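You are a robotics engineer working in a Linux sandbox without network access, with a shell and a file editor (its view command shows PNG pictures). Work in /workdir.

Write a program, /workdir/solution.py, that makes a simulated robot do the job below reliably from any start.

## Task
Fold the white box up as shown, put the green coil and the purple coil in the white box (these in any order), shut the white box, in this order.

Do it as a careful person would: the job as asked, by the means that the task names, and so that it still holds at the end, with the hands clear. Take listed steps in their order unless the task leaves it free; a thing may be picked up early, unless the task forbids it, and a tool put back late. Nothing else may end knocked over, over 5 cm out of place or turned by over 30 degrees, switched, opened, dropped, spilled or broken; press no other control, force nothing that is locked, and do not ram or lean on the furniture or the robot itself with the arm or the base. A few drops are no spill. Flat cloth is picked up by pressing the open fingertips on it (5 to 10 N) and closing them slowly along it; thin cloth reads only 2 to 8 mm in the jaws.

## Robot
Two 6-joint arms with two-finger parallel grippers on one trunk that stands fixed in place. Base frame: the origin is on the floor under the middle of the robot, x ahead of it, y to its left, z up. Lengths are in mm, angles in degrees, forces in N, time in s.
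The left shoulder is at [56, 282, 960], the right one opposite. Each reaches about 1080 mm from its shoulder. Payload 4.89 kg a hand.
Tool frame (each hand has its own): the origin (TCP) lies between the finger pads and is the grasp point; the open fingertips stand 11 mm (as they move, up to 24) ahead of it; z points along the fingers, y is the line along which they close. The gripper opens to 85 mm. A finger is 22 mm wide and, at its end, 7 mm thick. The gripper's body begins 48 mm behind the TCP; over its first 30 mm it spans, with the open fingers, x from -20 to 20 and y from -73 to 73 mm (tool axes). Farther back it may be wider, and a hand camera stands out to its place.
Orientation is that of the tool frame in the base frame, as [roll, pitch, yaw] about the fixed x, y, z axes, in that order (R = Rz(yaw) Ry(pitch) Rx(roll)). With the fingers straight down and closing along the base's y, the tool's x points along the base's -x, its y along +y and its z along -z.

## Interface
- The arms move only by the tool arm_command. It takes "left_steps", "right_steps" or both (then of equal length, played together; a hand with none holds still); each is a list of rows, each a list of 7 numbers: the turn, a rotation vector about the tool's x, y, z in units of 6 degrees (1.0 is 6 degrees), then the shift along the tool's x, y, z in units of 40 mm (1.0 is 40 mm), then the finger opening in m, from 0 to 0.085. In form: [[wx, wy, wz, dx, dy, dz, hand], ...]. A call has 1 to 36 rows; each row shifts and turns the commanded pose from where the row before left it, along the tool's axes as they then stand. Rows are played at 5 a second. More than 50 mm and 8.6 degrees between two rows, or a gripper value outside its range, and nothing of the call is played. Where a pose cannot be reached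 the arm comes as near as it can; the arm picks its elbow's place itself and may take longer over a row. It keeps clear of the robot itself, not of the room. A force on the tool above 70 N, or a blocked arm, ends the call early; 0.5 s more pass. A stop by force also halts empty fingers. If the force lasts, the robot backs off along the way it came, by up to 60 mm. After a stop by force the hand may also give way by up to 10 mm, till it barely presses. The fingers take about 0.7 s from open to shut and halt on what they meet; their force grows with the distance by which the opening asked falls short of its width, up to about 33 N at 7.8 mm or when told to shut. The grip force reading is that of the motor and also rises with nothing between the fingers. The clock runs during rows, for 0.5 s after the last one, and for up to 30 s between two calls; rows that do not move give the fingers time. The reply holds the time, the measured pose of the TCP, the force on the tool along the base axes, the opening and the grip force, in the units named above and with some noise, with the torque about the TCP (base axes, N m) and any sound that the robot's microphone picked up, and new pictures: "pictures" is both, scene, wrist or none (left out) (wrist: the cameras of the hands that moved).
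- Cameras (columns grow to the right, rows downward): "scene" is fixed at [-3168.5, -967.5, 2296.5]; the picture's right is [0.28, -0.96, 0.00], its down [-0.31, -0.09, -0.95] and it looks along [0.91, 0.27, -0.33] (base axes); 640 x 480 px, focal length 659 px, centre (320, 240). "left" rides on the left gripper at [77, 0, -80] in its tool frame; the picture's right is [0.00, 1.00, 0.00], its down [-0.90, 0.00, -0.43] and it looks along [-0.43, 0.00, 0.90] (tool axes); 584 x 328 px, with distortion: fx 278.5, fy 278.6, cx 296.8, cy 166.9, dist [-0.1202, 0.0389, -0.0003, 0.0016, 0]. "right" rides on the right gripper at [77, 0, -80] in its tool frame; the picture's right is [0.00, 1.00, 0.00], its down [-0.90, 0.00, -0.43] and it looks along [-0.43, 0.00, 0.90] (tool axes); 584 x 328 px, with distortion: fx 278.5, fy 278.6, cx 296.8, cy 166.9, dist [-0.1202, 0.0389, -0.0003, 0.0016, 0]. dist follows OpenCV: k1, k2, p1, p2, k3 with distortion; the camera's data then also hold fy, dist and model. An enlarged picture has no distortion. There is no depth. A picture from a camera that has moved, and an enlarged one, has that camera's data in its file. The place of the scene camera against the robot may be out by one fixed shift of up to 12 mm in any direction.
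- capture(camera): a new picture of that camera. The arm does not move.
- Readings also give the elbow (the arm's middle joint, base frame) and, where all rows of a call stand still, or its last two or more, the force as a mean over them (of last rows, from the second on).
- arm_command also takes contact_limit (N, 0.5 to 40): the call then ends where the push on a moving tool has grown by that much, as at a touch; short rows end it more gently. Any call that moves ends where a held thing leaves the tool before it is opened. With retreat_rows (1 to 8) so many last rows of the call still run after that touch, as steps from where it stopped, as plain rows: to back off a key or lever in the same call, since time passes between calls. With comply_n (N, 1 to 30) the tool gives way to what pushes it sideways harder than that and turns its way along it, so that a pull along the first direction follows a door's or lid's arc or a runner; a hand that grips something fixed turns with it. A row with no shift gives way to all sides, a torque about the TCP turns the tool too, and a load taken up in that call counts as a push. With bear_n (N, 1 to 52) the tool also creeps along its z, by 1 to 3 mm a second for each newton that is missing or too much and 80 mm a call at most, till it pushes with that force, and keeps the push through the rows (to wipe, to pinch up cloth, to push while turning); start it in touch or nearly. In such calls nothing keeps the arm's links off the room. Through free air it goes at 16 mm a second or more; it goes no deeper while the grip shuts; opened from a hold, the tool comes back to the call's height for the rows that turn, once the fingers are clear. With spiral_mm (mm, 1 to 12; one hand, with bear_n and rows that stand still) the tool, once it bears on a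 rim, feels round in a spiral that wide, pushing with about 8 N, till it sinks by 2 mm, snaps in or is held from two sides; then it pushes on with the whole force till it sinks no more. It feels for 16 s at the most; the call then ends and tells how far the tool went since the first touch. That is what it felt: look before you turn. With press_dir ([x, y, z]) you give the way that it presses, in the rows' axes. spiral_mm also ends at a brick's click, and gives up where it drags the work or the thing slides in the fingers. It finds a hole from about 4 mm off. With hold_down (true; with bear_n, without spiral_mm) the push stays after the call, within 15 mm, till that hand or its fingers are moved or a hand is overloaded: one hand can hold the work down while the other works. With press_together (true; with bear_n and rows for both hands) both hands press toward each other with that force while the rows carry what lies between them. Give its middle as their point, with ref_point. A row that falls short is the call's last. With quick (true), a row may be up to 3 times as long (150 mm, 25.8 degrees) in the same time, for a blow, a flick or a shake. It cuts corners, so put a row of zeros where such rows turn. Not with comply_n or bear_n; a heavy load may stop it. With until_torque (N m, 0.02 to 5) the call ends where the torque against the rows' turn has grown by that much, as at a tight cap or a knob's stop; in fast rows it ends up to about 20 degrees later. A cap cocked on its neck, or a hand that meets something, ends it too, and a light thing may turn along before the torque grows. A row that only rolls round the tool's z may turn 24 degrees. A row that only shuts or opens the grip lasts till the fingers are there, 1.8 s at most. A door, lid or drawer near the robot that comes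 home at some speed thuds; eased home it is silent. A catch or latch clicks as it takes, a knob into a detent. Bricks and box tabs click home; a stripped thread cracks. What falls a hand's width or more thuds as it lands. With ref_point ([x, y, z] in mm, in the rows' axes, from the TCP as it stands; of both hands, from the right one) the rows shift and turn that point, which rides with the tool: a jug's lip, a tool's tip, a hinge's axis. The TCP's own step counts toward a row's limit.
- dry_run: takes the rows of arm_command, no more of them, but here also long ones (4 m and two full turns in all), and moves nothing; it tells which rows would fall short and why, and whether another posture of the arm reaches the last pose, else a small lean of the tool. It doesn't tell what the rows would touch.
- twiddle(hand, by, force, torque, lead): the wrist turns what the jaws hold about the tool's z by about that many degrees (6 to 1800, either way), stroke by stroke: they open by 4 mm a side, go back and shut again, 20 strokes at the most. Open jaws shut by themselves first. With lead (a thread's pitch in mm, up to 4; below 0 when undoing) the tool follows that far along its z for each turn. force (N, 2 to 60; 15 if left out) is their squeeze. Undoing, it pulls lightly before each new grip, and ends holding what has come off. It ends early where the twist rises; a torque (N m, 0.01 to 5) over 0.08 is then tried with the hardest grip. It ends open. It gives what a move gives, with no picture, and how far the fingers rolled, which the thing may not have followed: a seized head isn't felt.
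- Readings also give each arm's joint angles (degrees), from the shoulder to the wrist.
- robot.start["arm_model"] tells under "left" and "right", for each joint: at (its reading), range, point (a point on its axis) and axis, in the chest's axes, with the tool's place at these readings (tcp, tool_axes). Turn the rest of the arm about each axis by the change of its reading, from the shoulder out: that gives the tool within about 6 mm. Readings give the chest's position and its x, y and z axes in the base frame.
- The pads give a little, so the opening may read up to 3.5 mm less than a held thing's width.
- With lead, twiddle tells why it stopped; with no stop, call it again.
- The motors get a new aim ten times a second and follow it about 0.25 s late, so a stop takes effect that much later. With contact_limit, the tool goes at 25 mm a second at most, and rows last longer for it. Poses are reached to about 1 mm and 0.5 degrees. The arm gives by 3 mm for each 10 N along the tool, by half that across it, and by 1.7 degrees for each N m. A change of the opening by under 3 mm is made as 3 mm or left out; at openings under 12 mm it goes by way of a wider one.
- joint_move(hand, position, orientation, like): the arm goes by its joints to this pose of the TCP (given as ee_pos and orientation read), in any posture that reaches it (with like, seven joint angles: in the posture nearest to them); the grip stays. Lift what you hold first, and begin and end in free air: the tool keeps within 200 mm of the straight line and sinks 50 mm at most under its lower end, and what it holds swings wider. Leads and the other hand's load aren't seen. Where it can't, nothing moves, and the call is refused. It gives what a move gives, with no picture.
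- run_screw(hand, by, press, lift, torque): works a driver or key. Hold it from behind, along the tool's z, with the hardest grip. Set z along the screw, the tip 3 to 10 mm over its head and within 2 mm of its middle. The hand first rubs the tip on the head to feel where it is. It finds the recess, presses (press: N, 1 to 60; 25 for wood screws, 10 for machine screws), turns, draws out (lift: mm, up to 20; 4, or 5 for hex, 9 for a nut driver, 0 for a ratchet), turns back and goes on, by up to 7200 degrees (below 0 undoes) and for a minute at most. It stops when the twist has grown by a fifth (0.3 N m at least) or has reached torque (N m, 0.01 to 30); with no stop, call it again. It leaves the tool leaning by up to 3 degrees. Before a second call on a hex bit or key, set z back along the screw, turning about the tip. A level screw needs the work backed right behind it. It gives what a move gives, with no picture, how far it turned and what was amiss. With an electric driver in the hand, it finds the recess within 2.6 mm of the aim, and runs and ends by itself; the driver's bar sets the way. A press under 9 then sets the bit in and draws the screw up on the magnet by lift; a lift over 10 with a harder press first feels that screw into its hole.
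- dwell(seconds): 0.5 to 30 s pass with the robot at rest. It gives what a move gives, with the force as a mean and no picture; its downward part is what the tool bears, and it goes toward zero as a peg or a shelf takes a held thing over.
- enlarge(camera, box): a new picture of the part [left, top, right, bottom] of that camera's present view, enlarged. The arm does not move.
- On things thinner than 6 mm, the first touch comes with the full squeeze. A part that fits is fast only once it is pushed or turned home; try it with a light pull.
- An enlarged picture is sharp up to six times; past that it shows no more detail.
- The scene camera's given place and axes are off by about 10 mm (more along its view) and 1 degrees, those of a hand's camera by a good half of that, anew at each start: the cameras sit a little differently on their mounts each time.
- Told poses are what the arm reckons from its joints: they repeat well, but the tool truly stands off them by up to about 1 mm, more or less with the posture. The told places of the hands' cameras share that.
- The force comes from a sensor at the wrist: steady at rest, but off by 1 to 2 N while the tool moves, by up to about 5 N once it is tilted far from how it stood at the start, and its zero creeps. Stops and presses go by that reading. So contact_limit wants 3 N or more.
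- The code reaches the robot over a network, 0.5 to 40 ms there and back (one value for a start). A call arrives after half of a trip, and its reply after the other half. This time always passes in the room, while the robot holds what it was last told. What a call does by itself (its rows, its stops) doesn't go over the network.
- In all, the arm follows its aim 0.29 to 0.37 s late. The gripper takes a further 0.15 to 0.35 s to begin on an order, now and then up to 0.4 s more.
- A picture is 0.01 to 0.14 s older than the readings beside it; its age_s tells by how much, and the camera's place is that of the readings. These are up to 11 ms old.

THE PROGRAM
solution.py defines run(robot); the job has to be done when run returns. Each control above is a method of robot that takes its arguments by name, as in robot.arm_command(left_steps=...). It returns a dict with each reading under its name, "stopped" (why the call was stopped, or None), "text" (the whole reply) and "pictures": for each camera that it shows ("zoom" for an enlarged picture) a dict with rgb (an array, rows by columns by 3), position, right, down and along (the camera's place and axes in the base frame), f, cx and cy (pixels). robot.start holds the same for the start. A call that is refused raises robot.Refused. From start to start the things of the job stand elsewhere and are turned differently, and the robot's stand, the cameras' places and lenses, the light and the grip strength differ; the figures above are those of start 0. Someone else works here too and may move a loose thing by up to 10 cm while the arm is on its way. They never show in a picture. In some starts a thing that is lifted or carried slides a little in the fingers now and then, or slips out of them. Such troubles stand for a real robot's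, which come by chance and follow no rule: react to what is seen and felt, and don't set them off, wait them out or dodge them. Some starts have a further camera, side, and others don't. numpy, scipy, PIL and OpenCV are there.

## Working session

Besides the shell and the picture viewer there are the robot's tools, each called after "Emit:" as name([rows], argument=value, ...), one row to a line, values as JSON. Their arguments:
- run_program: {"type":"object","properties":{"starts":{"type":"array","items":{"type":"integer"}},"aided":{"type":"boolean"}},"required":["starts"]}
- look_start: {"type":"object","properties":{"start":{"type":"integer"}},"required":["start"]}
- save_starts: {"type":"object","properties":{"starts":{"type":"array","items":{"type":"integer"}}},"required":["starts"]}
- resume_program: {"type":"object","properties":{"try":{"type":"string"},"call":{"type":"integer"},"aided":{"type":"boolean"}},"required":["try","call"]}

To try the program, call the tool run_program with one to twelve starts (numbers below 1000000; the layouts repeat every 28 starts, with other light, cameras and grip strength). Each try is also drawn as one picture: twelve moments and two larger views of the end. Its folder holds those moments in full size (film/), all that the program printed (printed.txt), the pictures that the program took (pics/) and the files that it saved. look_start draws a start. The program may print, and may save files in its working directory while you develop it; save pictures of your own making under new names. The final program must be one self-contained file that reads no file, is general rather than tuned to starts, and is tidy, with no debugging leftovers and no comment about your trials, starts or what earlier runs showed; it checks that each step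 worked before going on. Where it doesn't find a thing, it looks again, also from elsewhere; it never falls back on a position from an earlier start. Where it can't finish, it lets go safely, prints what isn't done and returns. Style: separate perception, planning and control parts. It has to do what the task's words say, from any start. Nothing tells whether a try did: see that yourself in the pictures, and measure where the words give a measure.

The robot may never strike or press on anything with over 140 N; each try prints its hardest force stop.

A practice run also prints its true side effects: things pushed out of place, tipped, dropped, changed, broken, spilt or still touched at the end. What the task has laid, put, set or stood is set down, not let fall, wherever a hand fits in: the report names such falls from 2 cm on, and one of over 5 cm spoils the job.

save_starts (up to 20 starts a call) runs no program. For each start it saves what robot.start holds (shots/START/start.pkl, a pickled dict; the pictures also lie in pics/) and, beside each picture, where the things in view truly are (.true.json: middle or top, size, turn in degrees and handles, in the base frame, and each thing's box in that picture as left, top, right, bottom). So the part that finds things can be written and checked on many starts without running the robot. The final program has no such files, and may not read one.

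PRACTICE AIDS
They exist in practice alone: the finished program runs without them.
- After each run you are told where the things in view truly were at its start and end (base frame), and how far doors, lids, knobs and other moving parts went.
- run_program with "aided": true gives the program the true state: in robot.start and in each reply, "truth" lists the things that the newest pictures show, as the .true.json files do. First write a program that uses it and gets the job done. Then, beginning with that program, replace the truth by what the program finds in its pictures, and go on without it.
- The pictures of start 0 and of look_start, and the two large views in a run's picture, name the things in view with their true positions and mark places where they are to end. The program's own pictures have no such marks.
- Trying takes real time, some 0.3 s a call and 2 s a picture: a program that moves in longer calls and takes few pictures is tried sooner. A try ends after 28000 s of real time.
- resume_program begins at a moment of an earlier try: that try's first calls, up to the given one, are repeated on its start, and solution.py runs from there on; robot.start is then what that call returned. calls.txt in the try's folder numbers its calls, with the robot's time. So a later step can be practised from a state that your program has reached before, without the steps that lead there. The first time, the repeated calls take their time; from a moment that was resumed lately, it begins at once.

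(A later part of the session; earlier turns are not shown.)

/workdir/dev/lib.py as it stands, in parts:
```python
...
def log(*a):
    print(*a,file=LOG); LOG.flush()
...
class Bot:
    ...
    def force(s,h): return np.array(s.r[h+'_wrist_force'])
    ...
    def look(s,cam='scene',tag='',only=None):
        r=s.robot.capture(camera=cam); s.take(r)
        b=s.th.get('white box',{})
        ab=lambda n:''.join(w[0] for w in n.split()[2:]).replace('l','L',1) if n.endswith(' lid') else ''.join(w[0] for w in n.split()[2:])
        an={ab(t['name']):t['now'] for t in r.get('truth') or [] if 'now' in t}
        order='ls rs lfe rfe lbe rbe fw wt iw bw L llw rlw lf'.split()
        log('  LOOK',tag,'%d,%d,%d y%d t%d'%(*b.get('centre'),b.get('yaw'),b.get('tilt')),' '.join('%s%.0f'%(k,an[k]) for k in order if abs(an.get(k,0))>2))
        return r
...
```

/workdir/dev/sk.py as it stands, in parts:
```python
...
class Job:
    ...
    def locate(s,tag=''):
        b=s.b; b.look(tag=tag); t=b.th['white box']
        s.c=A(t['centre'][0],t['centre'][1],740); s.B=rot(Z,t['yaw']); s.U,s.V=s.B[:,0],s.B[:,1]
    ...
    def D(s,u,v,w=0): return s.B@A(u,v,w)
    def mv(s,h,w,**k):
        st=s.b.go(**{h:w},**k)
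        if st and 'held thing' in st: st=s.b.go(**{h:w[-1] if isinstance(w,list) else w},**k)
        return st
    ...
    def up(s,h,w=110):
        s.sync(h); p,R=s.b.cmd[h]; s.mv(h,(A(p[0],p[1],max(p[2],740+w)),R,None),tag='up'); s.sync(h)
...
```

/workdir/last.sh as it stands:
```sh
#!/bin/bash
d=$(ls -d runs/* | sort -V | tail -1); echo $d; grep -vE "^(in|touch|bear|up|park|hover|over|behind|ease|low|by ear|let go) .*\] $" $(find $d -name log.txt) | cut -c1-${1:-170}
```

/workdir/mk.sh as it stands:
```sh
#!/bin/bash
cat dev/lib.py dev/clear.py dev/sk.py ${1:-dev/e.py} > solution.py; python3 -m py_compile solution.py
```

```bash
cd /workdir; cat dev/lib.py dev/clear.py
```

```text
import numpy as np, cv2, json
from scipy.spatial.transform import Rotation as Rot
A=lambda *a: np.array(a,float)
def unit(v): v=np.asarray(v,float); return v/np.linalg.norm(v)
def rot(axis,deg): return Rot.from_rotvec(unit(axis)*np.radians(deg)).as_matrix()
X,Y,Z=np.eye(3)
DOWN=np.diag([-1.,1,-1])
def frame(z,y):
    z=unit(z); y=unit(np.asarray(y,float)-np.dot(y,z)*z); return np.column_stack([np.cross(y,z),y,z])
LOG=open('log.txt','w')
def log(*a):
    print(*a,file=LOG); LOG.flush()
def f1(v): return np.round(np.asarray(v,float),1).tolist()
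class Bot:
    def __init__(s,robot):
        s.robot=robot; s.r=robot.start; s.g={h:min(.085,max(0,s.r[h+'_opening']/1000)) for h in('left','right')}
        s.cmd={h:s.pose(h) for h in s.g}; s.th={}; s.take(s.r); s.n=0
        import pickle; m=s.r.get('arm_model') or pickle.loads(bytes.fromhex(MODEL)); s.kin={h:Kin(m[h],A(0,0,960)) for h in s.g}
    def take(s,r):
        for t in r.get('truth') or []: s.th[t['name']]=t
    def pose(s,h): return np.array(s.r[h+'_ee_pos'],float),Rot.from_euler('xyz',s.r[h+'_orientation'],degrees=True).as_matrix()
    def force(s,h): return np.array(s.r[h+'_wrist_force'])
    def go(s,left=None,right=None,step=30,turn=6,hold=0,tag='',**kw):
        """left/right: list of (p,R,g) waypoints, same length"""
        W={h:w for h,w in(('left',left),('right',right)) if w is not None}
        W={h:([w] if isinstance(w,tuple) else w) for h,w in W.items()}
        rows={h:[] for h in W}; cur={h:s.cmd[h] for h in W}
        for k in range(len(next(iter(W.values())))):
            n=1
            for h in W:
                p,R,g=W[h][k]; p0,R0=cur[h]
                n=max(n,np.linalg.norm(p-p0)/step,np.degrees(Rot.from_matrix(R0.T@R).magnitude())/turn)
            n=int(np.ceil(n-1e-6))
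            for h in W:
                p,R1,g=W[h][k]; p0,R=cur[h]; rv=Rot.from_matrix(R.T@R1).as_rotvec()/n
                if g is not None: s.g[h]=g/1000
                for i in range(n):
                    rows[h].append([float(x) for x in list(np.degrees(rv)/6)+list(R.T@(p-p0)/n/40)+[s.g[h]]]); R=R@Rot.from_rotvec(rv).as_matrix()
                cur[h]=(np.array(p,float),R1)
        for h in W: rows[h]+=[[0.]*6+[s.g[h]]]*hold
        N=len(rows[h]); c={h:s.pose(h) if h not in W else s.cmd[h] for h in s.g}; worst=1e9; G={h:s.r[h+'_opening'] for h in s.g}; miss=0
        for i in range(N):
            for h in W:
                p,R=c[h]; r=rows[h][i]; c[h]=(p+R@A(*r[3:6])*40,R@Rot.from_rotvec(np.radians(A(*r[:3])*6)).as_matrix()); G[h]=r[6]*1000
            if i%2==0 or i==N-1:
                S={h:s.kin[h].spheres(*c[h],G[h]) for h in s.g}; worst=min(worst,gap(S['left'][0],S['right'][0])[0]); miss=max(miss,*[S[h][1] for h in W])
        if worst<25 or miss>2: log('   !! gap %.0f miss %.0f'%(worst,miss),tag)
        if worst<3: raise SystemExit
        if kw.pop('dry',False):
            r=s.robot.dry_run(**{h+'_steps':rows[h][:36] for h in W}); log('DRY',tag,r['text'][:500].replace('\n',' / ')); return r
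        for i in range(0,N,36):
            k=dict(kw)
            if i+36<N: k.pop('pictures',None)
            s.r=s.robot.arm_command(**{h+'_steps':rows[h][i:i+36] for h in W},**k); s.take(s.r)
            if s.r['stopped']: break
        for h in W: s.cmd[h]=s.pose(h) if (s.r['stopped'] or 'bear_n' in kw or 'comply_n' in kw) else cur[h]
        s.show(tag,W)
        return s.r['stopped']
    def show(s,tag,W):
        extra=[l for l in s.r['text'].split('\n') if l.split(':')[0] not in s.r and not l.startswith(('head','left joints allow','right joints allow','truth'))]
        log(tag,'t=%.0f'%s.r['time'],*['%s p%s e%s F%s o%.1f'%(h[0].upper(),f1(s.pose(h)[0]),f1(s.pose(h)[0]-s.cmd[h][0]),f1(s.force(h)),s.r[h+'_opening']) for h in W],*['| oF%s'%f1(s.force(h)) for h in s.g if h not in W],(s.r['stopped'] or '')[:70],*[e[:200] for e in extra],*[str(s.r[k]) for k in s.r if 'sound' in k or 'heard' in k])
    def look(s,cam='scene',tag='',only=None):
        r=s.robot.capture(camera=cam); s.take(r)
        b=s.th.get('white box',{})
        ab=lambda n:''.join(w[0] for w in n.split()[2:]).replace('l','L',1) if n.endswith(' lid') else ''.join(w[0] for w in n.split()[2:])
        an={ab(t['name']):t['now'] for t in r.get('truth') or [] if 'now' in t}
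        order='ls rs lfe rfe lbe rbe fw wt iw bw L llw rlw lf'.split()
        log('  LOOK',tag,'%d,%d,%d y%d t%d'%(*b.get('centre'),b.get('yaw'),b.get('tilt')),' '.join('%s%.0f'%(k,an[k]) for k in order if abs(an.get(k,0))>2))
        return r
    def box(s):
        t=s.th['white box']; c=np.array(t['centre'],float); c[2]=740
        num=den=0
        ref={'lid flap':(0,291.5),'lid':(0,199.2)}
        a=np.radians(t['yaw'])
        return c,rot(Z,t['yaw'])
MODEL='800495ad060000000000007d94288c046c656674947d94288c026174945d942847bff4f5c28f5c28f647401d3d70a3d70a3d470000000000000000474059870a3d70a3d747405b5c28f5c28f5c47405683333333333347bff547ae147ae148658c0572616e6765945d94285d942847c065400000000000474065400000000000655d942847c057c0000000000047405c000000000000655d9428470000000000000000470000000000000000655d9428474000000000000000474064800000000000655d942847c050800000000000474071100000000000655d942847c065400000000000474065400000000000655d942847c065e00000000000474065e0000000000065658c05706f696e74945d94285d942847404e00000000000047407a400000000000470000000000000000655d942847404f99999999999a474071a00000000000470000000000000000655d942847404f99999999999a474071a00000000000470000000000000000655d942847405c8ccccccccccd474079e3333333333347407a580000000000655d942847407e3ccccccccccd47407a6b3333333333474072333333333333655d942847407e6b33333333334740727ccccccccccd474072333333333333655d9428474082566666666666474072a1999999999a474067e6666666666665658c0461786973945d94285d942847000000000000000047000000000000000047bff0000000000000655d942847bf977318fc504817473feffd8adab9f55a470000000000000000655d9428470000000000000000470000000000000000470000000000000000655d942847bf977318fc504817473feffd8adab9f55a470000000000000000655d9428473f977318fc50481747bfeffd8adab9f55a470000000000000000655d9428473feffd8adab9f55a473f977318fc504817473f3a36e2eb1c432d655d942847bf33a92a3055326147bf4a36e2eb1c432d473ff000000000000065658c06736c69646573945d942889898989898989658c03746370945d9428474082566666666666474072a3333333333347404899999999999a658c09746f6f6c5f61786573945d94285d942847bff0000000000000473f33a92a3055326147bf33a92a30553261655d9428473f33a92a30553261473ff0000000000000473f4a36e2eb1c432d655d9428473f33a92a30553261473f4a36e2eb1c432d47bff00000000000006565758c057269676874947d942868035d94284740270f5c28f5c28f474008147ae147ae14470000000000000000474058e147ae147ae1474059a47ae147ae144740567eb851eb851f47402723d70a3d70a4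6568055d94285d942847c065400000000000474065400000000000655d942847c057c0000000000047405c000000000000655d9428470000000000000000470000000000000000655d9428474000000000000000474064800000000000655d942847c050800000000000474071100000000000655d942847c065400000000000474065400000000000655d942847c065e00000000000474065e000000000006565680e5d94285d942847404e00000000000047c07a400000000000470000000000000000655d942847404033333333333347c071cccccccccccd470000000000000000655d942847404033333333333347c071cccccccccccd470000000000000000655d942847405420000000000047c0798b333333333347407a866666666666655d942847407c76666666666647c074c3333333333347407534cccccccccd655d942847407ae0000000000047c069f6666666666647407534cccccccccd655d942847408080cccccccccd47c06776666666666647406deccccccccccd656568175d94285d9428470000000000000000470000000000000000473ff0000000000000655d942847bfc99652bd3c3611473fef5a858793dd98470000000000000000655d9428470000000000000000470000000000000000470000000000000000655d942847bfc99652bd3c3611473fef5a858793dd98470000000000000000655d9428473fc99652bd3c361147bfef5a858793dd98470000000000000000655d942847bfef5a858793dd9847bfc99652bd3c361147bf46f0068db8bac7655d9428473f43a92a30553261473f40624dd2f1a9fc47bff0000000000000656568205d9428898989898989896568225d942847408081999999999a47c06773333333333347405859999999999a6568245d94285d942847bff0000000000000473f43a92a3055326147bf43a92a30553261655d9428473f43a92a30553261473ff0000000000000473f40624dd2f1a9fc655d9428473f43a92a30553261473f40624dd2f1a9fc47bff0000000000000656575752e'
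def hand_pts(g):
    P=[]; tl=11+57.15*(np.sqrt(1-(g/114.3-0.0924)**2)-0.759)
    for sy in(1,-1):
        for z in np.arange(tl-7,tl-44,-9):
            for x in(-4,4): P.append((x,sy*(g/2+6.5),z,7.5))
        a=A(sy*(g/2+12),tl-45); c=A(sy*(53+g*.13),-62-g*.3); d=A(sy*(25+g*.42),tl-47)
        for t in np.linspace(0,1,7):
            for q in(a+(A(sy*13,-70)-a)*t,d+(c-d)*t):
                for x in(-10,10): P.append((x,q[0],q[1],10))
    for y in(-24,0,24):
        for z in(-68,-85): P.append((0,y,z,21))
    for z in np.arange(-125,-255,-15): P.append((0,0,z,40))
    for z in(-105,):
        for x,y in((0,18),(0,-18),(18,0),(-18,0)): P.append((x,y,z,21))
    P+=[(83,0,-95,20),(60,0,-110,9),(48,0,-117,9),(-42,0,-95,20),(-42,0,-110,20)]
    return np.array(P,float)
class Kin:
    def __init__(s,m,chest):
        s.m=m; s.ix=[0,1,3,4,5,6]; s.q0=np.array(m['at'])[s.ix]; s.pt=np.array(m['point'])[s.ix]+chest; s.ax=np.array(m['axis'])[s.ix]
        s.p0=np.array(m['tcp'])+chest; s.R0=np.array(m['tool_axes']).T; s.rng=np.array(m['range'])[s.ix]; s.q=s.q0.copy()
    def fk(s,q):
        R=np.eye(3); t=np.zeros(3); pts=[]; axs=[]
        for i in range(6):
            p=R@s.pt[i]+t; a=R@s.ax[i]; pts.append(p); axs.append(a); Q=rot(a,q[i]-s.q0[i]); R=Q@R; t=Q@(t-p)+p
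        return R@s.p0+t,R@s.R0,np.array(pts),np.array(axs)
    def ik(s,p,R):
        q=s.q.copy()
        for it in range(80):
            pp,RR,pts,axs=s.fk(q); e=np.r_[p-pp,200*Rot.from_matrix(R@RR.T).as_rotvec()]
            if np.linalg.norm(e)<.3: break
            J=np.vstack([np.cross(axs,pp-pts).T,200*axs.T]); d=np.degrees(J.T@np.linalg.solve(J@J.T+100*np.eye(6),e))
            q=np.clip(q+d*min(1,15/np.abs(d).max()),s.rng[:,0],s.rng[:,1])
        s.q=q; return q,np.linalg.norm(e)
    def spheres(s,p,R,g):
        q,err=s.ik(p,R); _,_,pts,axs=s.fk(q); H=hand_pts(g); S=[np.c_[p+H[:,:3]@R.T,H[:,3]]]; w=p-242*R[:,2]
        seg=lambda a,b,r: np.c_[np.linspace(a,b,max(2,int(np.linalg.norm(a-b)/20))),np.full(max(2,int(np.linalg.norm(a-b)/20)),r)]
        S+=[seg(w-15*R[:,2],w,42),seg(w,pts[4]+15*unit(pts[4]-w),42),seg(pts[4],pts[3],42),seg(pts[3],pts[2],45)]
        return np.vstack(S),err
def gap(a,b):
    D=np.linalg.norm(a[:,None,:3]-b[None,:,:3],axis=2)-a[:,None,3]-b[None,:,3]; i,k=np.unravel_index(D.argmin(),D.shape); return D.min(),i,k
```

```bash
cd /workdir; cat dev/sk.py dev/e.py
```

```text
HULL=np.array([(sx*x,sy*y,-z) for sx in(1,-1) for sy in(1,-1) for z in range(0,37,2) for x,y in((11,6.5),(8,np.interp(z,[0,4,8.5,30],[6.5,11,13,13.5])))])
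def tiplen(g): return 11+57.15*(np.sqrt(1-(g/114.3-0.0924)**2)-0.759)
class Job:
    def __init__(s,robot):
        s.b=Bot(robot); s.robot=robot
    def locate(s,tag=''):
        b=s.b; b.look(tag=tag); t=b.th['white box']
        s.c=A(t['centre'][0],t['centre'][1],740); s.B=rot(Z,t['yaw']); s.U,s.V=s.B[:,0],s.B[:,1]
    def P(s,u,v,w=0): return s.c+s.B@A(u,v,w)
    def D(s,u,v,w=0): return s.B@A(u,v,w)
    def mv(s,h,w,**k):
        st=s.b.go(**{h:w},**k)
        if st and 'held thing' in st: st=s.b.go(**{h:w[-1] if isinstance(w,list) else w},**k)
        return st
    def sync(s,h): s.b.cmd[h]=s.b.pose(h)
    def up(s,h,w=110):
        s.sync(h); p,R=s.b.cmd[h]; s.mv(h,(A(p[0],p[1],max(p[2],740+w)),R,None),tag='up'); s.sync(h)
    def park(s,h):
        s.up(h); sg=1 if h=='left' else -1
        s.mv(h,(A(s.c[0]-40,s.c[1]+sg*330,940),DOWN,None),tag='park')
    def hold(s,h,at,lean,deg,n=35,g=0):
        lean=unit(lean); z=-Z*np.cos(np.radians(deg))-lean*np.sin(np.radians(deg))
        y=np.cross(Z,lean); R=frame(z,y)
        if (R[:,0]@lean)<0: R=frame(z,-y)
        if abs(lean[0])<0.5: R=frame(z,lean); R=R if R[0,0]<0 else frame(z,-lean)
        s.up(h)
        T=A(0,0,tiplen(g))
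        s.mv(h,[(at+90*Z-R@T,R,g),(at+16*Z-R@T,R,g)],tag='hover')
        s.mv(h,s.b.cmd[h]+(g,),tag='bear',bear_n=n,hold=8,hold_down=True,press_dir=[float(x) for x in R.T@-Z])
    def toolfor(s,h,e,tilt):
        away=A(-1,0.9 if h=='left' else -0.9,0)
        z=-Z*np.cos(np.radians(tilt))-e*np.sin(np.radians(tilt))
        R=frame(z,e); sg=1
        if R[:,0]@away<0: R=frame(z,-e); sg=-1
        return R,sg
    def lift(s,h,H,e,L,table=True,N=15,top=52,g=34):
        b=s.b; R,sg=s.toolfor(h,e,5 if table else 20); T=A(0,sg*g/2,tiplen(g)); at=lambda p:(p-R@T,R,g)
        s.up(h)
        s.mv(h,[at(H+e*(L+8)+Z*90),at(H+e*(L+8)+Z*6)],tag='over')
        if table: s.mv(h,at(H+e*(L+8)-Z*6),tag='touch',contact_limit=4,step=1.5)
        else: s.mv(h,at(H+e*(L+8)-Z*4),tag='low')
        f0=b.force(h)@e
        d=10
        for i in range(8):
            s.mv(h,(b.cmd[h][0]-e*d,R,g),hold=2,step=2.5,tag='in')
            f=b.force(h)@e-f0
            if f>N-2: break
            d=(N-f)/3.0 if f>2.5 else 4
        p0=b.cmd[h][0]; squeeze=(b.pose(h)[0]-p0)@e
        Lr=L-squeeze-1
        s.mv(h,[(p0-e*(L-squeeze)+Lr*(e*np.cos(t)+Z*np.sin(t)),R,g) for t in np.radians(np.arange(4,top+1,4))],hold=2,tag='lift')
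        s.mv(h,[(b.cmd[h][0]+e*14+Z*8,R,g)],tag='let go',step=4)
    def push(s,h,H,e,L,a0,a1,g=34,r=None,again=False,dwell=8):
        r=r or L-10
        R,sg=s.toolfor(h,e,0); T=A(0,sg*g/2,tiplen(g)); at=lambda p:(p-R@T,R,g)
        def pt(a):
            t=np.radians(a)
            if a<=90: return H+e*(L*np.cos(t)+1.5*np.sin(t))+Z*max(3,1.5+L*np.sin(t)-(L-r))
            return H+e*(r*np.cos(t)+1.5*np.sin(t))+Z*(1.5+r*np.sin(t)-1.5*np.cos(t))
        if not again: s.mv(h,[at(H+e*(L+8)+Z*60),at(H+e*(L+8)+Z*4)],tag='behind')
        s.mv(h,[at(pt(a)) for a in np.linspace(a0,a1,int((a1-a0)/7))],hold=2,tag='push')
        if dwell: s.robot.dwell(seconds=dwell); s.b.look(tag='max')
        s.mv(h,[at(pt(a)) for a in np.linspace(a1,min(a1-70,85),8)]+[at(pt(55))],tag='ease')
    def ear(s,h,su,sv,a1,side=88):
        t=np.radians(side); ax=s.D(su*np.cos(t),0,np.sin(t)); n=s.D(-su*np.sin(t),0,np.cos(t))
        H=s.P(su*76.5,sv*73.2,1.5)
        e=s.V*sv
        def pt(a):
            t=np.radians(a); d=e*np.cos(t)+n*np.sin(t); m=e*np.sin(t)-n*np.cos(t)
            R=frame(-Z-m*np.interp(a,[60,120],[0,.14]),s.V); hull=HULL@R.T
            return (H+ax*13+d*42+m*(1.5+(-hull@m).max())-R[:,2]*24.5,R,0)
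        s.up(h); p=pt(-45)
        s.mv(h,[(p[0]+70*Z,p[1],0),p],tag='by ear')
        s.mv(h,[pt(a) for a in np.linspace(-45,a1,22)],hold=2,tag='ear')
        s.mv(h,[pt(a) for a in np.linspace(a1,60,10)],tag='ease')
        s.up(h)
    def chain(s,th,ps,r):
        d=lambda a: s.D(0,-np.cos(np.radians(a)),np.sin(np.radians(a)))
        return s.P(0,-76.5,1.5)+51.2*d(th)+6.8*d(th+ps/2)+r*d(th+ps)+1.5*d(th+ps-90), d(th+ps), d(th+ps-90)
    def raise_front(s,h):
        e=-s.V; g=34; lam=15
        R,sg=s.toolfor(h,e,lam); T=A(0,sg*g/2,tiplen(g)); at=lambda p:(p-R@T,R,g)
        def pt(th,ps):
            if th+ps<90-lam: p=s.chain(th,ps,50.4)[0]+R[:,2]*13; p[2]=max(p[2],744); return p
            return s.chain(th,ps,37.4)[0]
        s.mv(h,[at(s.P(0,-195,60)),at(s.P(0,-195,4))],tag='behind')
        s.mv(h,[at(pt(0,p)) for p in np.linspace(10,42,5)],hold=2,tag='raise'); s.b.look()
        for a,b_ in ((0,30),(30,60),(60,92)):
            s.mv(h,[at(pt(t,42)) for t in np.linspace(a,b_,7)],hold=2,tag='raise'); s.b.look()
        s.mv(h,[at(pt(92,p)) for p in np.linspace(42,60,5)],hold=2,tag='raise'); s.b.look()
        s.mv(h,[at(pt(t,p)) for t,p in np.linspace((92,60),(30,10),12)],tag='ease'); s.b.look()
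        s.up(h,150)
    def roll(s,h,again=False):
        e=-s.V
        K=s.P(0,-78,30)
        def pose(th,ps,W=None):
            lam=min(35,(180-ps)/2); r=np.interp(ps,[90,150],[35,32])
            R,sg=s.toolfor(h,e,lam); inw=-sg*R[:,1]; z=R[:,2]
            p,d,n=s.chain(th,ps,r)
            v=min((inw*y-z*k for y,k in((0,0),(6.5,0),(11,4),(13,8.5))),key=lambda q:q@n)
            tip=p-v
            W=W or max((tip-K)@s.V/(inw@s.V),0)
            return (tip-inw*W/2-z*tiplen(W),R,W)
        W0=pose(90,90)[2]; log('W0',W0)
        if again:
            p=pose(90,125); s.mv(h,[(p[0]+50*Z+20*e,p[1],p[2]),p],tag='behind')
        else:
            p=pose(22,5,W0)
            s.mv(h,[(p[0]+60*Z+30*e,p[1],W0),p],tag='behind')
            s.mv(h,[pose(t,p,W0) for t,p in np.linspace((22,5),(90,30),12)]+[pose(90,p,W0) for p in range(35,91,5)],hold=2,tag='roll90'); s.b.look()
        for a,b_ in ((90,110),(110,130),(130,150),(150,165),(165,176))[2*again:]:
            s.mv(h,[pose(90,p) for p in np.linspace(a,b_,6)[1:]],hold=2,tag='roll%d'%b_); s.b.look()
        p,R,W=pose(90,180)
        s.mv(h,(p,R,0),hold=5,tag='squeeze'); s.b.look()
        s.mv(h,(p,R,30),hold=5,tag='open'); s.b.look()
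        s.up(h,150)
    def drag(s,h,goal,yaw=0,grip=(0,40)):
        b=s.b; g=85; R=s.B@DOWN; s.up(h)
        p=s.P(*grip,3+11)
        s.mv(h,[(p+80*Z,R,g),(p+6*Z,R,g)],tag='over')
        s.mv(h,(p+6*Z,R,g),bear_n=14,hold=4,tag='bear')
        B=rot(Z,yaw); q=A(*goal,0)+B@A(*grip,0); q[2]=b.cmd[h][0][2]
        s.mv(h,(q,B@DOWN,g),bear_n=14,step=8,turn=2,tag='drag')
        s.up(h,60)
def run(robot):
    j=Job(robot); j.locate(); s=j; b=j.b; h='right'
    def pose(lean,u,w,g):
        t=np.radians(lean); R=frame(-Z*np.cos(t)+s.U*np.sin(t),s.V); return (s.P(u,-73.2,w)-R@A(0,0,24.5),R,g)
    s.mv(h,[pose(0,0,24,13),pose(50,20,30,13)],tag='lean',hold=2)
    R=b.cmd[h][1]; pd=[float(x) for x in R.T@-Z]
    s.mv(h,pose(50,20,16,13),tag='down',hold=2,step=3)
    s.mv(h,b.cmd[h]+(13,),tag='press',bear_n=45,hold=10,press_dir=pd); b.look()
    for g in (0,14,0,14,0,30):
        s.mv(h,b.cmd[h]+(g,),tag='press',bear_n=45,hold=8,press_dir=pd); b.look()
    s.up(h,130); b.look()
    s.up('left',130); b.look()
```

```bash
cd /workdir; cat runs/030_start2/log.txt | cut -c1-250; tail -22 runs/030_start2/calls.txt | cut -c1-200; ls runs/030_start2; ls runs/030_start2/film
```

```text
  LOOK  673,80,741 y-1 t0 ls92 rs92 lfe90 lbe85 rbe84 fw90 wt55 iw117
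lean t=251 R p[672.3, 7.3, 785.4] e[-0.7, 0.5, -0.3] F[-1.2, 5.7, 1.5] o13.6 | oF[-1.4, -0.3, 19.8] 
down t=253 R p[672.7, 7.8, 775.2] e[-0.3, 1.0, 3.5] F[-1.8, 5.5, 8.4] o13.6 | oF[-1.1, -0.7, 19.3] 
press t=256 R p[672.2, 8.1, 771.4] e[0.0, 0.0, 0.0] F[-2.4, 6.0, 44.8] o13.1 | oF[-1.1, -1.5, 19.6] 
  LOOK  673,80,741 y-1 t0 ls92 rs92 lfe90 lbe84 rbe84 fw90 wt70 iw105
press t=259 R p[672.4, 7.1, 771.4] e[0.0, 0.0, 0.0] F[-0.7, 1.5, 45.8] o9.2 | oF[-1.0, -0.5, 19.5] 
  LOOK  673,80,741 y-1 t0 ls92 rs92 lfe90 lbe84 rbe84 fw90 wt71 iw109
press t=262 R p[672.4, 7.6, 771.1] e[0.0, 0.0, 0.0] F[-0.1, 4.6, 44.6] o14.5 | oF[-1.2, -0.8, 19.5] 
  LOOK  673,80,741 y-1 t0 ls92 rs92 lfe90 lbe84 rbe84 fw90 wt73 iw106
press t=264 R p[672.4, 7.0, 771.1] e[0.0, 0.0, 0.0] F[0.4, 2.2, 44.0] o9.2 | oF[-1.1, -0.8, 19.7] 
  LOOK  673,80,741 y-1 t0 ls92 rs92 lfe90 lbe84 rbe84 fw90 wt72 iw108
press t=267 R p[672.5, 7.3, 771.2] e[0.0, 0.0, 0.0] F[0.1, 4.6, 44.9] o14.5 | oF[-1.2, -0.7, 19.6] 
  LOOK  673,80,741 y-1 t0 ls92 rs92 lfe90 lbe84 rbe84 fw90 wt73 iw106
press t=270 R p[672.5, 6.9, 771.2] e[0.0, 0.0, 0.0] F[-0.2, 2.0, 43.2] o9.2 | oF[-1.3, -0.4, 19.7] 
  LOOK  673,80,741 y-1 t0 ls92 rs92 lfe90 lbe84 rbe84 fw90 wt73 iw108
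press t=273 R p[672.4, 7.5, 770.9] e[0.0, 0.0, 0.0] F[-0.7, 2.8, 44.6] o29.9 | oF[-1.3, -0.7, 19.6] 
  LOOK  673,80,741 y-1 t0 ls92 rs92 lfe90 lbe84 rbe84 fw90 wt73 iw106
up t=275 R p[669.7, 7.9, 848.7] e[-2.7, 0.4, -21.3] F[-0.9, 2.2, 0.8] o29.9 | oF[-1.7, 0.0, 20.4] 
  LOOK  673,80,742 y-1 t0 ls92 rs92 lfe90 lbe84 rbe84 fw90 wt71 iw108
up t=277 L p[673.1, 156.8, 860.4] e[-0.9, 0.5, -9.6] F[0.1, 0.2, 0.1] o77.3 | oF[-1.1, 2.0, 1.0] 
  LOOK  673,80,742 y-1 t0 ls92 rs92 lfe90 lbe84 rbe83 fw90 wt70 iw109
135 247.5 s capture
136 247.5 s capture
137 250.6 s arm_command
138 252.7 s arm_command
139 255.7 s arm_command
140 255.7 s capture
141 258.6 s arm_command
142 258.6 s capture
143 261.5 s arm_command
144 261.6 s capture
145 264.5 s arm_command
146 264.5 s capture
147 267.4 s arm_command
148 267.5 s capture
149 270.4 s arm_command
150 270.4 s capture
151 273.4 s arm_command
152 273.4 s capture
153 274.9 s arm_command
154 275.0 s capture
155 276.9 s arm_command
156 277.0 s capture
calls.txt
film
film.png
log.txt
pics
printed.txt
solution.py
00_247s.png
01_247s.png
02_248s.png
03_256s.png
04_259s.png
05_262s.png
06_267s.png
07_270s.png
08_273s.png
09_275s.png
10_277s.png
11_277s.png
```

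View /workdir/start0/pics/000_left.png

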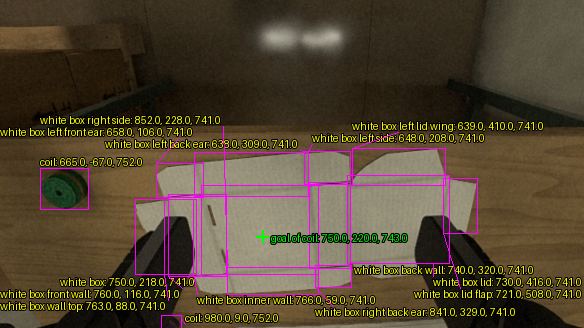

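View /workdir/runs/030_start2/film.png

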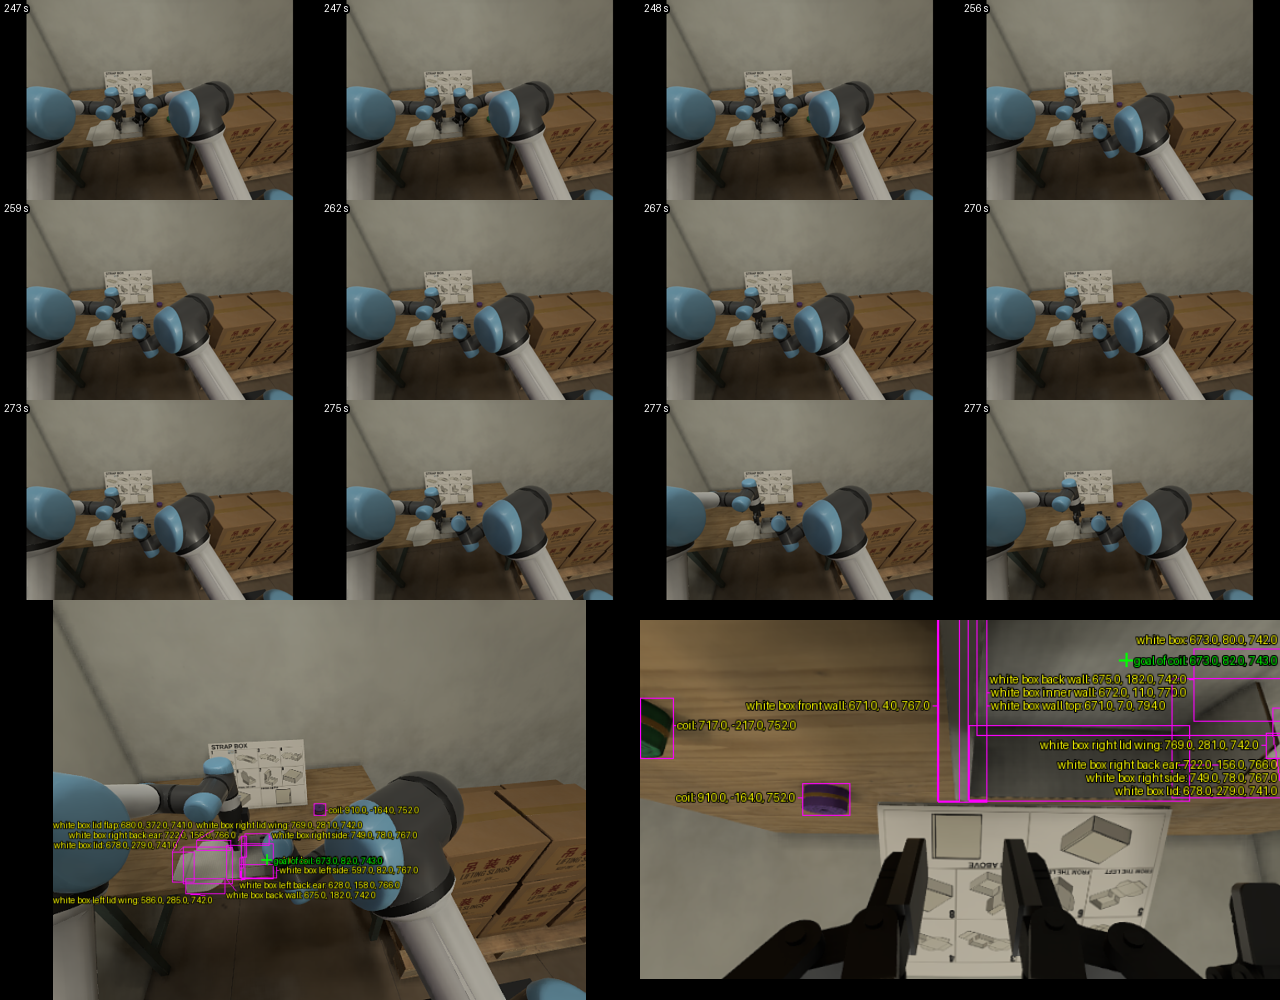

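```bash
cd /workdir; cat runs/030_start2/printed.txt | head -30; python3 - <<'E'
import json,glob
t=json.load(open(sorted(glob.glob('shots/2/pics/*scene*.true.json'))[0]))
print(json.dumps(t)[:5000])
E
```

```text
{"time_s": 0.0, "things": [{"name": "white box", "centre": [804.0, 107.0, 741.0], "size": [153.0, 153.0, 3.0], "yaw": -2.0, "tilt": 0, "foot_top_z": [740.0, 743.0], "box": [221, 264, 269, 300]}, {"name": "coil", "centre": [717.0, -217.0, 752.0], "size": [55.0, 55.0, 25.0], "yaw": 16.0, "tilt": 0, "foot_top_z": [740.0, 765.0], "box": [336, 278, 353, 295]}, {"name": "white box inside", "top": [804.0, 109.0, 743.0], "size": [126.0, 116.0], "yaw": -2.0}, {"name": "coil", "centre": [910.0, -164.0, 752.0], "size": [55.0, 55.0, 25.0], "yaw": 82.0, "tilt": 0, "foot_top_z": [740.0, 765.0], "box": [312, 244, 327, 258]}, {"name": "white box left lid wing", "centre": [720.0, 312.0, 741.0], "handles": [[705.0, 325.0, 741.0]], "moves": "turns", "axis": [0.04, 1.0, 0.0], "pivot": [740.0, 309.0, 741.0], "now": 0.0, "shut_open": [90.0, 0.0], "box": [160, 300, 203, 315]}, {"name": "white box left back ear", "centre": [706.0, 212.0, 741.0], "handles": [[717.0, 234.0, 741.0]], "moves": "turns", "axis": [1.0, -0.04, 0.0], "pivot": [704.0, 184.0, 741.0], "now": 0.0, "shut_open": [90.0, 0.0], "box": [201, 300, 222, 313]}, {"name": "white box left side", "centre": [702.0, 111.0, 741.0], "moves": "turns", "axis": [0.04, 1.0, 0.0], "pivot": [728.0, 110.0, 741.0], "now": -0.0, "shut_open": [90.0, 0.0], "box": [220, 296, 268, 312]}, {"name": "white box lid", "centre": [812.0, 306.0, 741.0], "moves": "turns", "axis": [1.0, -0.04, 0.0], "pivot": [809.0, 234.0, 741.0], "now": 0.0, "shut_open": [90.0, 0.0], "box": [158, 269, 212, 305]}, {"name": "white box back wall", "centre": [808.0, 209.0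, 741.0], "moves": "turns", "axis": [1.0, -0.04, 0.0], "pivot": [807.0, 183.0, 741.0], "now": -0.0, "shut_open": [90.0, 0.0], "box": [204, 267, 226, 302]}, {"name": "white box lid flap", "centre": [815.0, 398.0, 741.0], "handles": [[816.0, 412.0, 741.0]], "moves": "turns", "axis": [1.0, -0.04, 0.0], "pivot": [814.0, 377.0, 741.0], "now": 0.0, "shut_open": [90.0, 0.0], "box": [146, 274, 169, 303]}, {"name": "white box left front ear", "centre": [699.0, 8.0, 741.0], "handles": [[708.0, -15.0, 741.0]], "moves": "turns", "axis": [-1.0, 0.04, 0.0], "pivot": [699.0, 37.0, 741.0], "now": -0.0, "shut_open": [90.0, 0.0], "box": [268, 295, 287, 308]}, {"name": "white box right lid wing", "centre": [903.0, 306.0, 741.0], "handles": [[919.0, 317.0, 741.0]], "moves": "turns", "axis": [-0.04, -1.0, 0.0], "pivot": [884.0, 303.0, 741.0], "now": 0.0, "shut_open": [90.0, 0.0], "box": [173, 263, 210, 272]}, {"name": "white box right back ear", "centre": [910.0, 205.0, 741.0], "handles": [[907.0, 227.0, 741.0]], "moves": "turns", "axis": [1.0, -0.04, 0.0], "pivot": [910.0, 176.0, 741.0], "now": 0.0, "shut_open": [90.0, 0.0], "box": [211, 258, 229, 268]}, {"name": "white box inner wall", "centre": [798.0, -53.0, 741.0], "handles": [[798.0, -70.0, 741.0]], "moves": "turns", "axis": [-1.0, 0.04, 0.0], "pivot": [799.0, -28.0, 741.0], "now": 0.0, "shut_open": [90.0, 0.0], "box": [285, 263, 302, 294]}, {"name": "white box wall top", "centre": [799.0, -24.0, 741.0], "moves": "turns", "axis": [-1.0, 0.04, 0.0], "pivot": [800.0, -21.0, 741.0], "now": -0.0, "shut_open": [90.0, 0.0], "box": [283, 263, 287, 294]}]}
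```

```bash
cd /workdir; cat > dev/e.py <<'E'
def run(robot):
    j=Job(robot); j.locate(); s=j; b=j.b; h='right'
    log(list(b.r.keys()))
    R=b.cmd[h][1]; pd=[float(x) for x in R.T@-Z]
    s.mv(h,b.cmd[h]+(14,),tag='press',bear_n=52,hold=20,press_dir=pd); b.look()
    log(b.r['text'][:900])
    robot.dwell(seconds=10); b.look()
    p=b.cmd[h][0]
    for d in (18,22,26,29,31):
        s.mv(h,(p-d*Z,R,14),tag='deeper',hold=6,step=4); b.look()
        if b.force(h)[2]>63: break
    s.mv(h,(p,R,30),tag='back',hold=2)
    s.up(h,130); b.look()
    log(json.dumps([(k,t.get('centre'),t.get('now')) for k,t in b.th.items()]))
E
./mk.sh
```

```text
(no output)
```

Emit:
resume_program(try="030_start2", call=150, aided=true)

```text
start 2: the program ran to its end; ended at 301 s after 18 calls; force stops 1, the hardest at 78 N; side effects: strap box right back ear is still touched; strap box left back ear is still touched; picture: runs/031_start2/film.png
truly, at the start (base frame, mm): white box middle [804.0, 107.0, 741.0], turned -2.0 degrees; coil middle [717.0, -217.0, 752.0], turned 16.0 degrees; white box inside top [804.0, 109.0, 743.0], turned -2.0 degrees; coil middle [910.0, -164.0, 752.0], turned 82.0 degrees; white box left lid wing middle [720.0, 312.0, 741.0], turned to 0.0 degrees (shut 90.0, open 0.0); white box left back ear middle [706.0, 212.0, 741.0], turned to 0.0 degrees (shut 90.0, open 0.0); white box left side middle [702.0, 111.0, 741.0], turned to -0.0 degrees (shut 90.0, open 0.0); white box lid middle [812.0, 306.0, 741.0], turned to 0.0 degrees (shut 90.0, open 0.0); white box back wall middle [808.0, 209.0, 741.0], turned to -0.0 degrees (shut 90.0, open 0.0); white box lid flap middle [815.0, 398.0, 741.0], turned to 0.0 degrees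 (shut 90.0, open 0.0); white box left front ear middle [699.0, 8.0, 741.0], turned to -0.0 degrees (shut 90.0, open 0.0); white box right lid wing middle [903.0, 306.0, 741.0], turned to 0.0 degrees (shut 90.0, open 0.0); white box right back ear middle [910.0, 205.0, 741.0], turned to 0.0 degrees (shut 90.0, open 0.0); white box inner wall middle [798.0, -53.0, 741.0], turned to 0.0 degrees (shut 90.0, open 0.0); white box wall top middle [799.0, -24.0, 741.0], turned to -0.0 degrees (shut 90.0, open 0.0)
truly, at the end (base frame, mm): white box middle [674.0, 80.0, 741.0], turned -1.0 degrees; coil middle [717.0, -217.0, 752.0], turned 16.0 degrees; white box inside top [674.0, 82.0, 743.0], turned -1.0 degrees; coil middle [910.0, -164.0, 752.0], turned 82.0 degrees; white box left back ear middle [628.0, 157.0, 766.0], turned to 83.8 degrees (shut 90.0, open 0.0); white box right back ear middle [723.0, 155.0, 766.0], turned to 83.4 degrees (shut 90.0, open 0.0); white box back wall middle [676.0, 182.0, 742.0], turned to 0.0 degrees (shut 90.0, open 0.0); white box wall top middle [672.0, 7.0, 792.0], turned to 92.9 degrees (shut 90.0, open 0.0); white box front wall middle [672.0, 3.0, 767.0], turned to 89.5 degrees (shut 90.0, open 0.0); white box inner wall middle [672.0, 10.0, 767.0], turned to 86.3 degrees (shut 90.0, open 0.0); white box left side middle [598.0, 82.0, 767.0], turned to 91.5 degrees (shut 90.0, open 0.0); white box right side middle [750.0, 78.0, 767.0], turned to 91.5 degrees (shut 90.0, open 0.0); white box lid middle [678.0, 279.0, 742.0], turned to -0.0 degrees (shut 90.0, open 0.0); white box left lid wing middle [587.0, 284.0, 742.0], turned to 0.0 degrees (shut 90.0, open 0.0); white box right lid wing middle [770.0, 280.0, 742.0],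 turned to 0.0 degrees (shut 90.0, open 0.0); white box lid flap middle [680.0, 372.0, 742.0], turned to 0.0 degrees (shut 90.0, open 0.0)
truly, parts that move: white box left lid wing turns from 90 (shut) to 0 (open) degrees: 0 at the start, 0 to 0 on the way, 0 at the end; white box left back ear turns from 90 (shut) to 0 (open) degrees: 0 at the start, 0 to 84.6 on the way, 83.8 at the end; white box left side turns from 90 (shut) to 0 (open) degrees: -0 at the start, -0 to 91.9 on the way, 91.5 at the end; white box lid turns from 90 (shut) to 0 (open) degrees: 0 at the start, 0 to 0 on the way, -0 at the end; white box back wall turns from 90 (shut) to 0 (open) degrees: -0 at the start, -0 to -0 on the way, 0 at the end; white box lid flap turns from 90 (shut) to 0 (open) degrees: 0 at the start, 0 to 0 on the way, 0 at the end; white box left front ear turns from 90 (shut) to 0 (open) degrees: -0 at the start, -0 to 90.1 on the way, 89.6 at the end; white box right lid wing turns from 90 (shut) to 0 (open) degrees: 0 at the start, 0 to 0 on the way, 0 at the end
```

```bash
cd /workdir; ./last.sh 900
```

```text
runs/031_start2
  LOOK  673,80,741 y-1 t0 ls92 rs92 lfe90 lbe84 rbe84 fw90 wt73 iw108
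['stopped', 'text', 'time', 'left_ee_pos', 'left_orientation', 'left_wrist_force', 'left_still pressing with', 'left_ft_torque', 'left_opening', 'left_grip_force', 'left_joint angles', 'left_elbow', 'right_ee_pos', 'right_orientation', 'right_wrist_force', 'right_ft_torque', 'right_opening', 'right_grip_force', 'right_joint angles', 'right_elbow', 'chest position', 'chest axes', 'head pan, tilt', 'taken', 'truth', 'pictures', 'arm_model']
press t=276 R p[672.2, 7.4, 770.7] e[0.0, 0.0, 0.0] F[-2.0, 2.8, 51.7] o14.0 | oF[-1.0, -0.6, 19.1] 
  LOOK  673,80,741 y-1 t0 ls92 rs92 lfe90 lbe84 rbe84 fw90 wt74 iw105
time: 275.8
left_ee_pos: [673.5, 156.2, 803.1]
left_orientation: [179.9, 0.1, 89.0]
left_wrist_force: [-1.0, -0.6, 19.1]
left_mean force: [-1.04, -0.65, 19.28]
left_still pressing with: 20
left_ft_torque: [-0.01, 0.15, 0.01]
left_opening: 77.5
left_grip_force: 8.6
left_joint angles: [11.6, 37.2, 0.0, 93.3, 130.6, 89.9, -79.3]
left_elbow: [310.0, 361.2, 1299.1]
right_ee_pos: [672.2, 7.4, 770.7]
right_orientation: [178.8, 47.7, 177.9]
right_wrist_force: [-2.0, 2.8, 51.7]
right_mean force: [-1.92, 2.83, 50.94]
right_ft_torque: [-0.01, 2.28, -0.21]
right_opening: 14.0
right_grip_force: 0.1
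right_joint angles: [31.9, 53.5, 0.0, 99.1, 195.4, 113.3, 24.2]
right_elbow: [345.9, -233.1, 1213.1]
right joints allow a turn about the tool's z of: [150.0, -190.0]
chest position: [-1.4, 0.0, 960.1]
chest axes: [[1.0, 0.0, 0.0015], [0.0, 1.0, 0.0001], [-0.0015, -0.0001, 1.0]]
head pan, tilt: [-8.4, 37.0]
  LOOK  673,80,741 y-1 t0 ls92 rs92 lfe90 lbe84 rbe84 fw90 wt74 iw105
deeper t=288 R p[671.8, 6.8, 770.1] e[0.0, 0.0, 0.0] F[-3.3, 1.2, 5.9] o14.0 | oF[-1.6, -0.3, 8.1] stopped in row 5 (right hand): the force on the tool passed its limit 
  LOOK  674,80,741 y-1 t0 ls92 rs92 lfe90 lbe84 rbe83 fw90 wt72 iw107
deeper t=291 R p[673.4, 8.5, 768.9] e[1.2, 1.1, 20.2] F[-1.4, -0.3, 47.1] o14.0 | oF[-0.1, 0.4, 5.8]  click, click
  LOOK  674,80,741 y-1 t0 ls92 rs92 lfe90 lbe84 rbe83 fw90 wt94 iw86
deeper t=293 R p[673.4, 8.3, 768.6] e[1.2, 0.9, 23.9] F[-3.2, -0.6, 55.3] o14.0 | oF[0.0, 0.5, 5.4] 
  LOOK  674,80,741 y-1 t0 ls92 rs92 lfe90 lbe84 rbe83 fw90 wt94 iw86
deeper t=295 R p[673.3, 8.0, 768.5] e[1.1, 0.6, 26.8] F[-2.3, 0.0, 62.4] o14.0 | oF[0.0, 0.8, 5.3] 
  LOOK  674,80,741 y-1 t0 ls92 rs92 lfe90 lbe84 rbe83 fw90 wt94 iw86
deeper t=297 R p[673.3, 8.0, 768.4] e[1.1, 0.6, 28.7] F[-1.4, 0.1, 64.8] o14.0 | oF[0.1, 0.7, 5.4] 
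  LOOK  674,80,741 y-1 t0 ls92 rs92 lfe90 lbe84 rbe83 fw90 wt94 iw86
back t=299 R p[674.4, 7.4, 771.8] e[2.2, 0.0, 1.1] F[0.6, -0.4, 5.7] o29.9 | oF[-0.8, 1.0, 7.0] 
  LOOK  674,80,741 y-1 t0 ls92 rs92 lfe90 lbe84 rbe83 fw90 wt93 iw86
[["white box", [674.0, 80.0, 741.0], null], ["white box inside", null, null], ["coil", [910.0, -164.0, 752.0], null], ["white box inner wall", [672.0, 10.0, 767.0], 86.3], ["white box front wall", [672.0, 3.0, 767.0], 89.5], ["white box wall top", [672.0, 7.0, 792.0], 92.9], ["white box left front ear", [626.0, 8.0, 766.0], 89.6], ["white box left back ear", [628.0, 157.0, 766.0], 83.8], ["white box right back ear", [723.0, 155.0, 766.0], 83.4], ["white box back wall", [676.0, 182.0, 742.0], 0.0], ["white box right side", [750.0, 78.0, 767.0], 91.5], ["white box left side", [598.0, 82.0, 767.0], 91.5], ["white box lid", [678.0, 279.0, 742.0], -0.0], ["white box left lid wing", [587.0, 284.0, 742.0], 0.0], ["white box right lid wing", [770.0, 280.0, 742.0], 0.0], ["white box lid flap", [680.0, 372.0, 742.0], 0.0]]
```

```bash
cd /workdir
python3 - <<'E'
import re
s=open('dev/lib.py').read()
s=s.replace("""' '.join('%s%.0f'%(k,an[k])""","""' '.join(('%s%.1f' if k in('fw','wt','iw','ls','rs') else '%s%.0f')%(k,an[k])""")
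s=s.replace("""*[str(s.r[k]) for k in s.r if 'sound' in k or 'heard' in k])""","""*[k+'='+str(s.r[k]) for k in s.r if 'sound' in k or 'heard' in k])""")
open('dev/lib.py','w').write(s)
E
cat > dev/e.py <<'E'
def run(robot):
    j=Job(robot); j.locate(); s=j; b=j.b; h='right'
    R=b.cmd[h][1]; pd=[float(x) for x in R.T@-Z]
    for du,dv,g in ((0,-2,14),(0,4,14),(0,-2,14),(2,0,14),(-4,0,14),(2,0,14),(0,0,0),(0,3,0),(0,-6,0)):
        s.mv(h,(b.cmd[h][0]+s.D(du,dv),R,g),tag='wig%d,%d'%(du,dv),bear_n=45,hold=6,press_dir=pd); b.look()
        if 'click' in b.r['text']: break
E
./mk.sh
```

```text
(no output)
```

Emit:
resume_program(try="030_start2", call=144, aided=true)

```text
start 2: the program ran to its end; ended at 281 s after 19 calls; force stops 0; side effects: strap box front is still touched; strap box roll is still touched; strap box inner is still touched; strap box right back ear is still touched; strap box left back ear is still touched; picture: runs/032_start2/film.png
truly, at the start (base frame, mm): white box middle [804.0, 107.0, 741.0], turned -2.0 degrees; coil middle [717.0, -217.0, 752.0], turned 16.0 degrees; white box inside top [804.0, 109.0, 743.0], turned -2.0 degrees; coil middle [910.0, -164.0, 752.0], turned 82.0 degrees; white box left lid wing middle [720.0, 312.0, 741.0], turned to 0.0 degrees (shut 90.0, open 0.0); white box left back ear middle [706.0, 212.0, 741.0], turned to 0.0 degrees (shut 90.0, open 0.0); white box left side middle [702.0, 111.0, 741.0], turned to -0.0 degrees (shut 90.0, open 0.0); white box lid middle [812.0, 306.0, 741.0], turned to 0.0 degrees (shut 90.0, open 0.0); white box back wall middle [808.0, 209.0, 741.0], turned to -0.0 degrees (shut 90.0, open 0.0); white box lid flap middle [815.0, 398.0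, 741.0], turned to 0.0 degrees (shut 90.0, open 0.0); white box left front ear middle [699.0, 8.0, 741.0], turned to -0.0 degrees (shut 90.0, open 0.0); white box right lid wing middle [903.0, 306.0, 741.0], turned to 0.0 degrees (shut 90.0, open 0.0); white box right back ear middle [910.0, 205.0, 741.0], turned to 0.0 degrees (shut 90.0, open 0.0); white box inner wall middle [798.0, -53.0, 741.0], turned to 0.0 degrees (shut 90.0, open 0.0); white box wall top middle [799.0, -24.0, 741.0], turned to -0.0 degrees (shut 90.0, open 0.0)
truly, at the end (base frame, mm): white box middle [673.0, 80.0, 741.0], turned -1.0 degrees; coil middle [717.0, -217.0, 752.0], turned 16.0 degrees; white box inside top [673.0, 82.0, 743.0], turned -1.0 degrees; coil middle [910.0, -164.0, 752.0], turned 82.0 degrees; white box inner wall middle [672.0, 10.0, 769.0], turned to 107.8 degrees (shut 90.0, open 0.0); white box front wall middle [671.0, 4.0, 767.0], turned to 89.8 degrees (shut 90.0, open 0.0); white box left front ear middle [625.0, 8.0, 766.0], turned to 89.6 degrees (shut 90.0, open 0.0); white box left back ear middle [628.0, 157.0, 766.0], turned to 84.0 degrees (shut 90.0, open 0.0); white box right back ear middle [722.0, 155.0, 766.0], turned to 83.6 degrees (shut 90.0, open 0.0); white box back wall middle [675.0, 182.0, 741.0], turned to 0.0 degrees (shut 90.0, open 0.0); white box right side middle [749.0, 78.0, 767.0], turned to 91.7 degrees (shut 90.0, open 0.0); white box left side middle [597.0, 82.0, 767.0], turned to 91.7 degrees (shut 90.0, open 0.0); white box lid middle [678.0, 279.0, 742.0], turned to -0.0 degrees (shut 90.0, open 0.0); white box left lid wing middle [586.0, 285.0, 742.0], turned to 0.0 degrees (shut 90.0, open 0.0); white box right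 lid wing middle [769.0, 281.0, 742.0], turned to 0.0 degrees (shut 90.0, open 0.0); white box lid flap middle [680.0, 372.0, 742.0], turned to 0.0 degrees (shut 90.0, open 0.0)
truly, parts that move: white box left lid wing turns from 90 (shut) to 0 (open) degrees: 0 at the start, 0 to 0 on the way, 0 at the end; white box left back ear turns from 90 (shut) to 0 (open) degrees: 0 at the start, 0 to 84.6 on the way, 84 at the end; white box left side turns from 90 (shut) to 0 (open) degrees: -0 at the start, -0 to 91.9 on the way, 91.7 at the end; white box lid turns from 90 (shut) to 0 (open) degrees: 0 at the start, 0 to 0 on the way, -0 at the end; white box back wall turns from 90 (shut) to 0 (open) degrees: -0 at the start, -0 to -0 on the way, 0 at the end; white box lid flap turns from 90 (shut) to 0 (open) degrees: 0 at the start, 0 to 0 on the way, 0 at the end; white box left front ear turns from 90 (shut) to 0 (open) degrees: -0 at the start, -0 to 90.1 on the way, 89.6 at the end; white box right lid wing turns from 90 (shut) to 0 (open) degrees: 0 at the start, 0 to 0 on the way, 0 at the end
```

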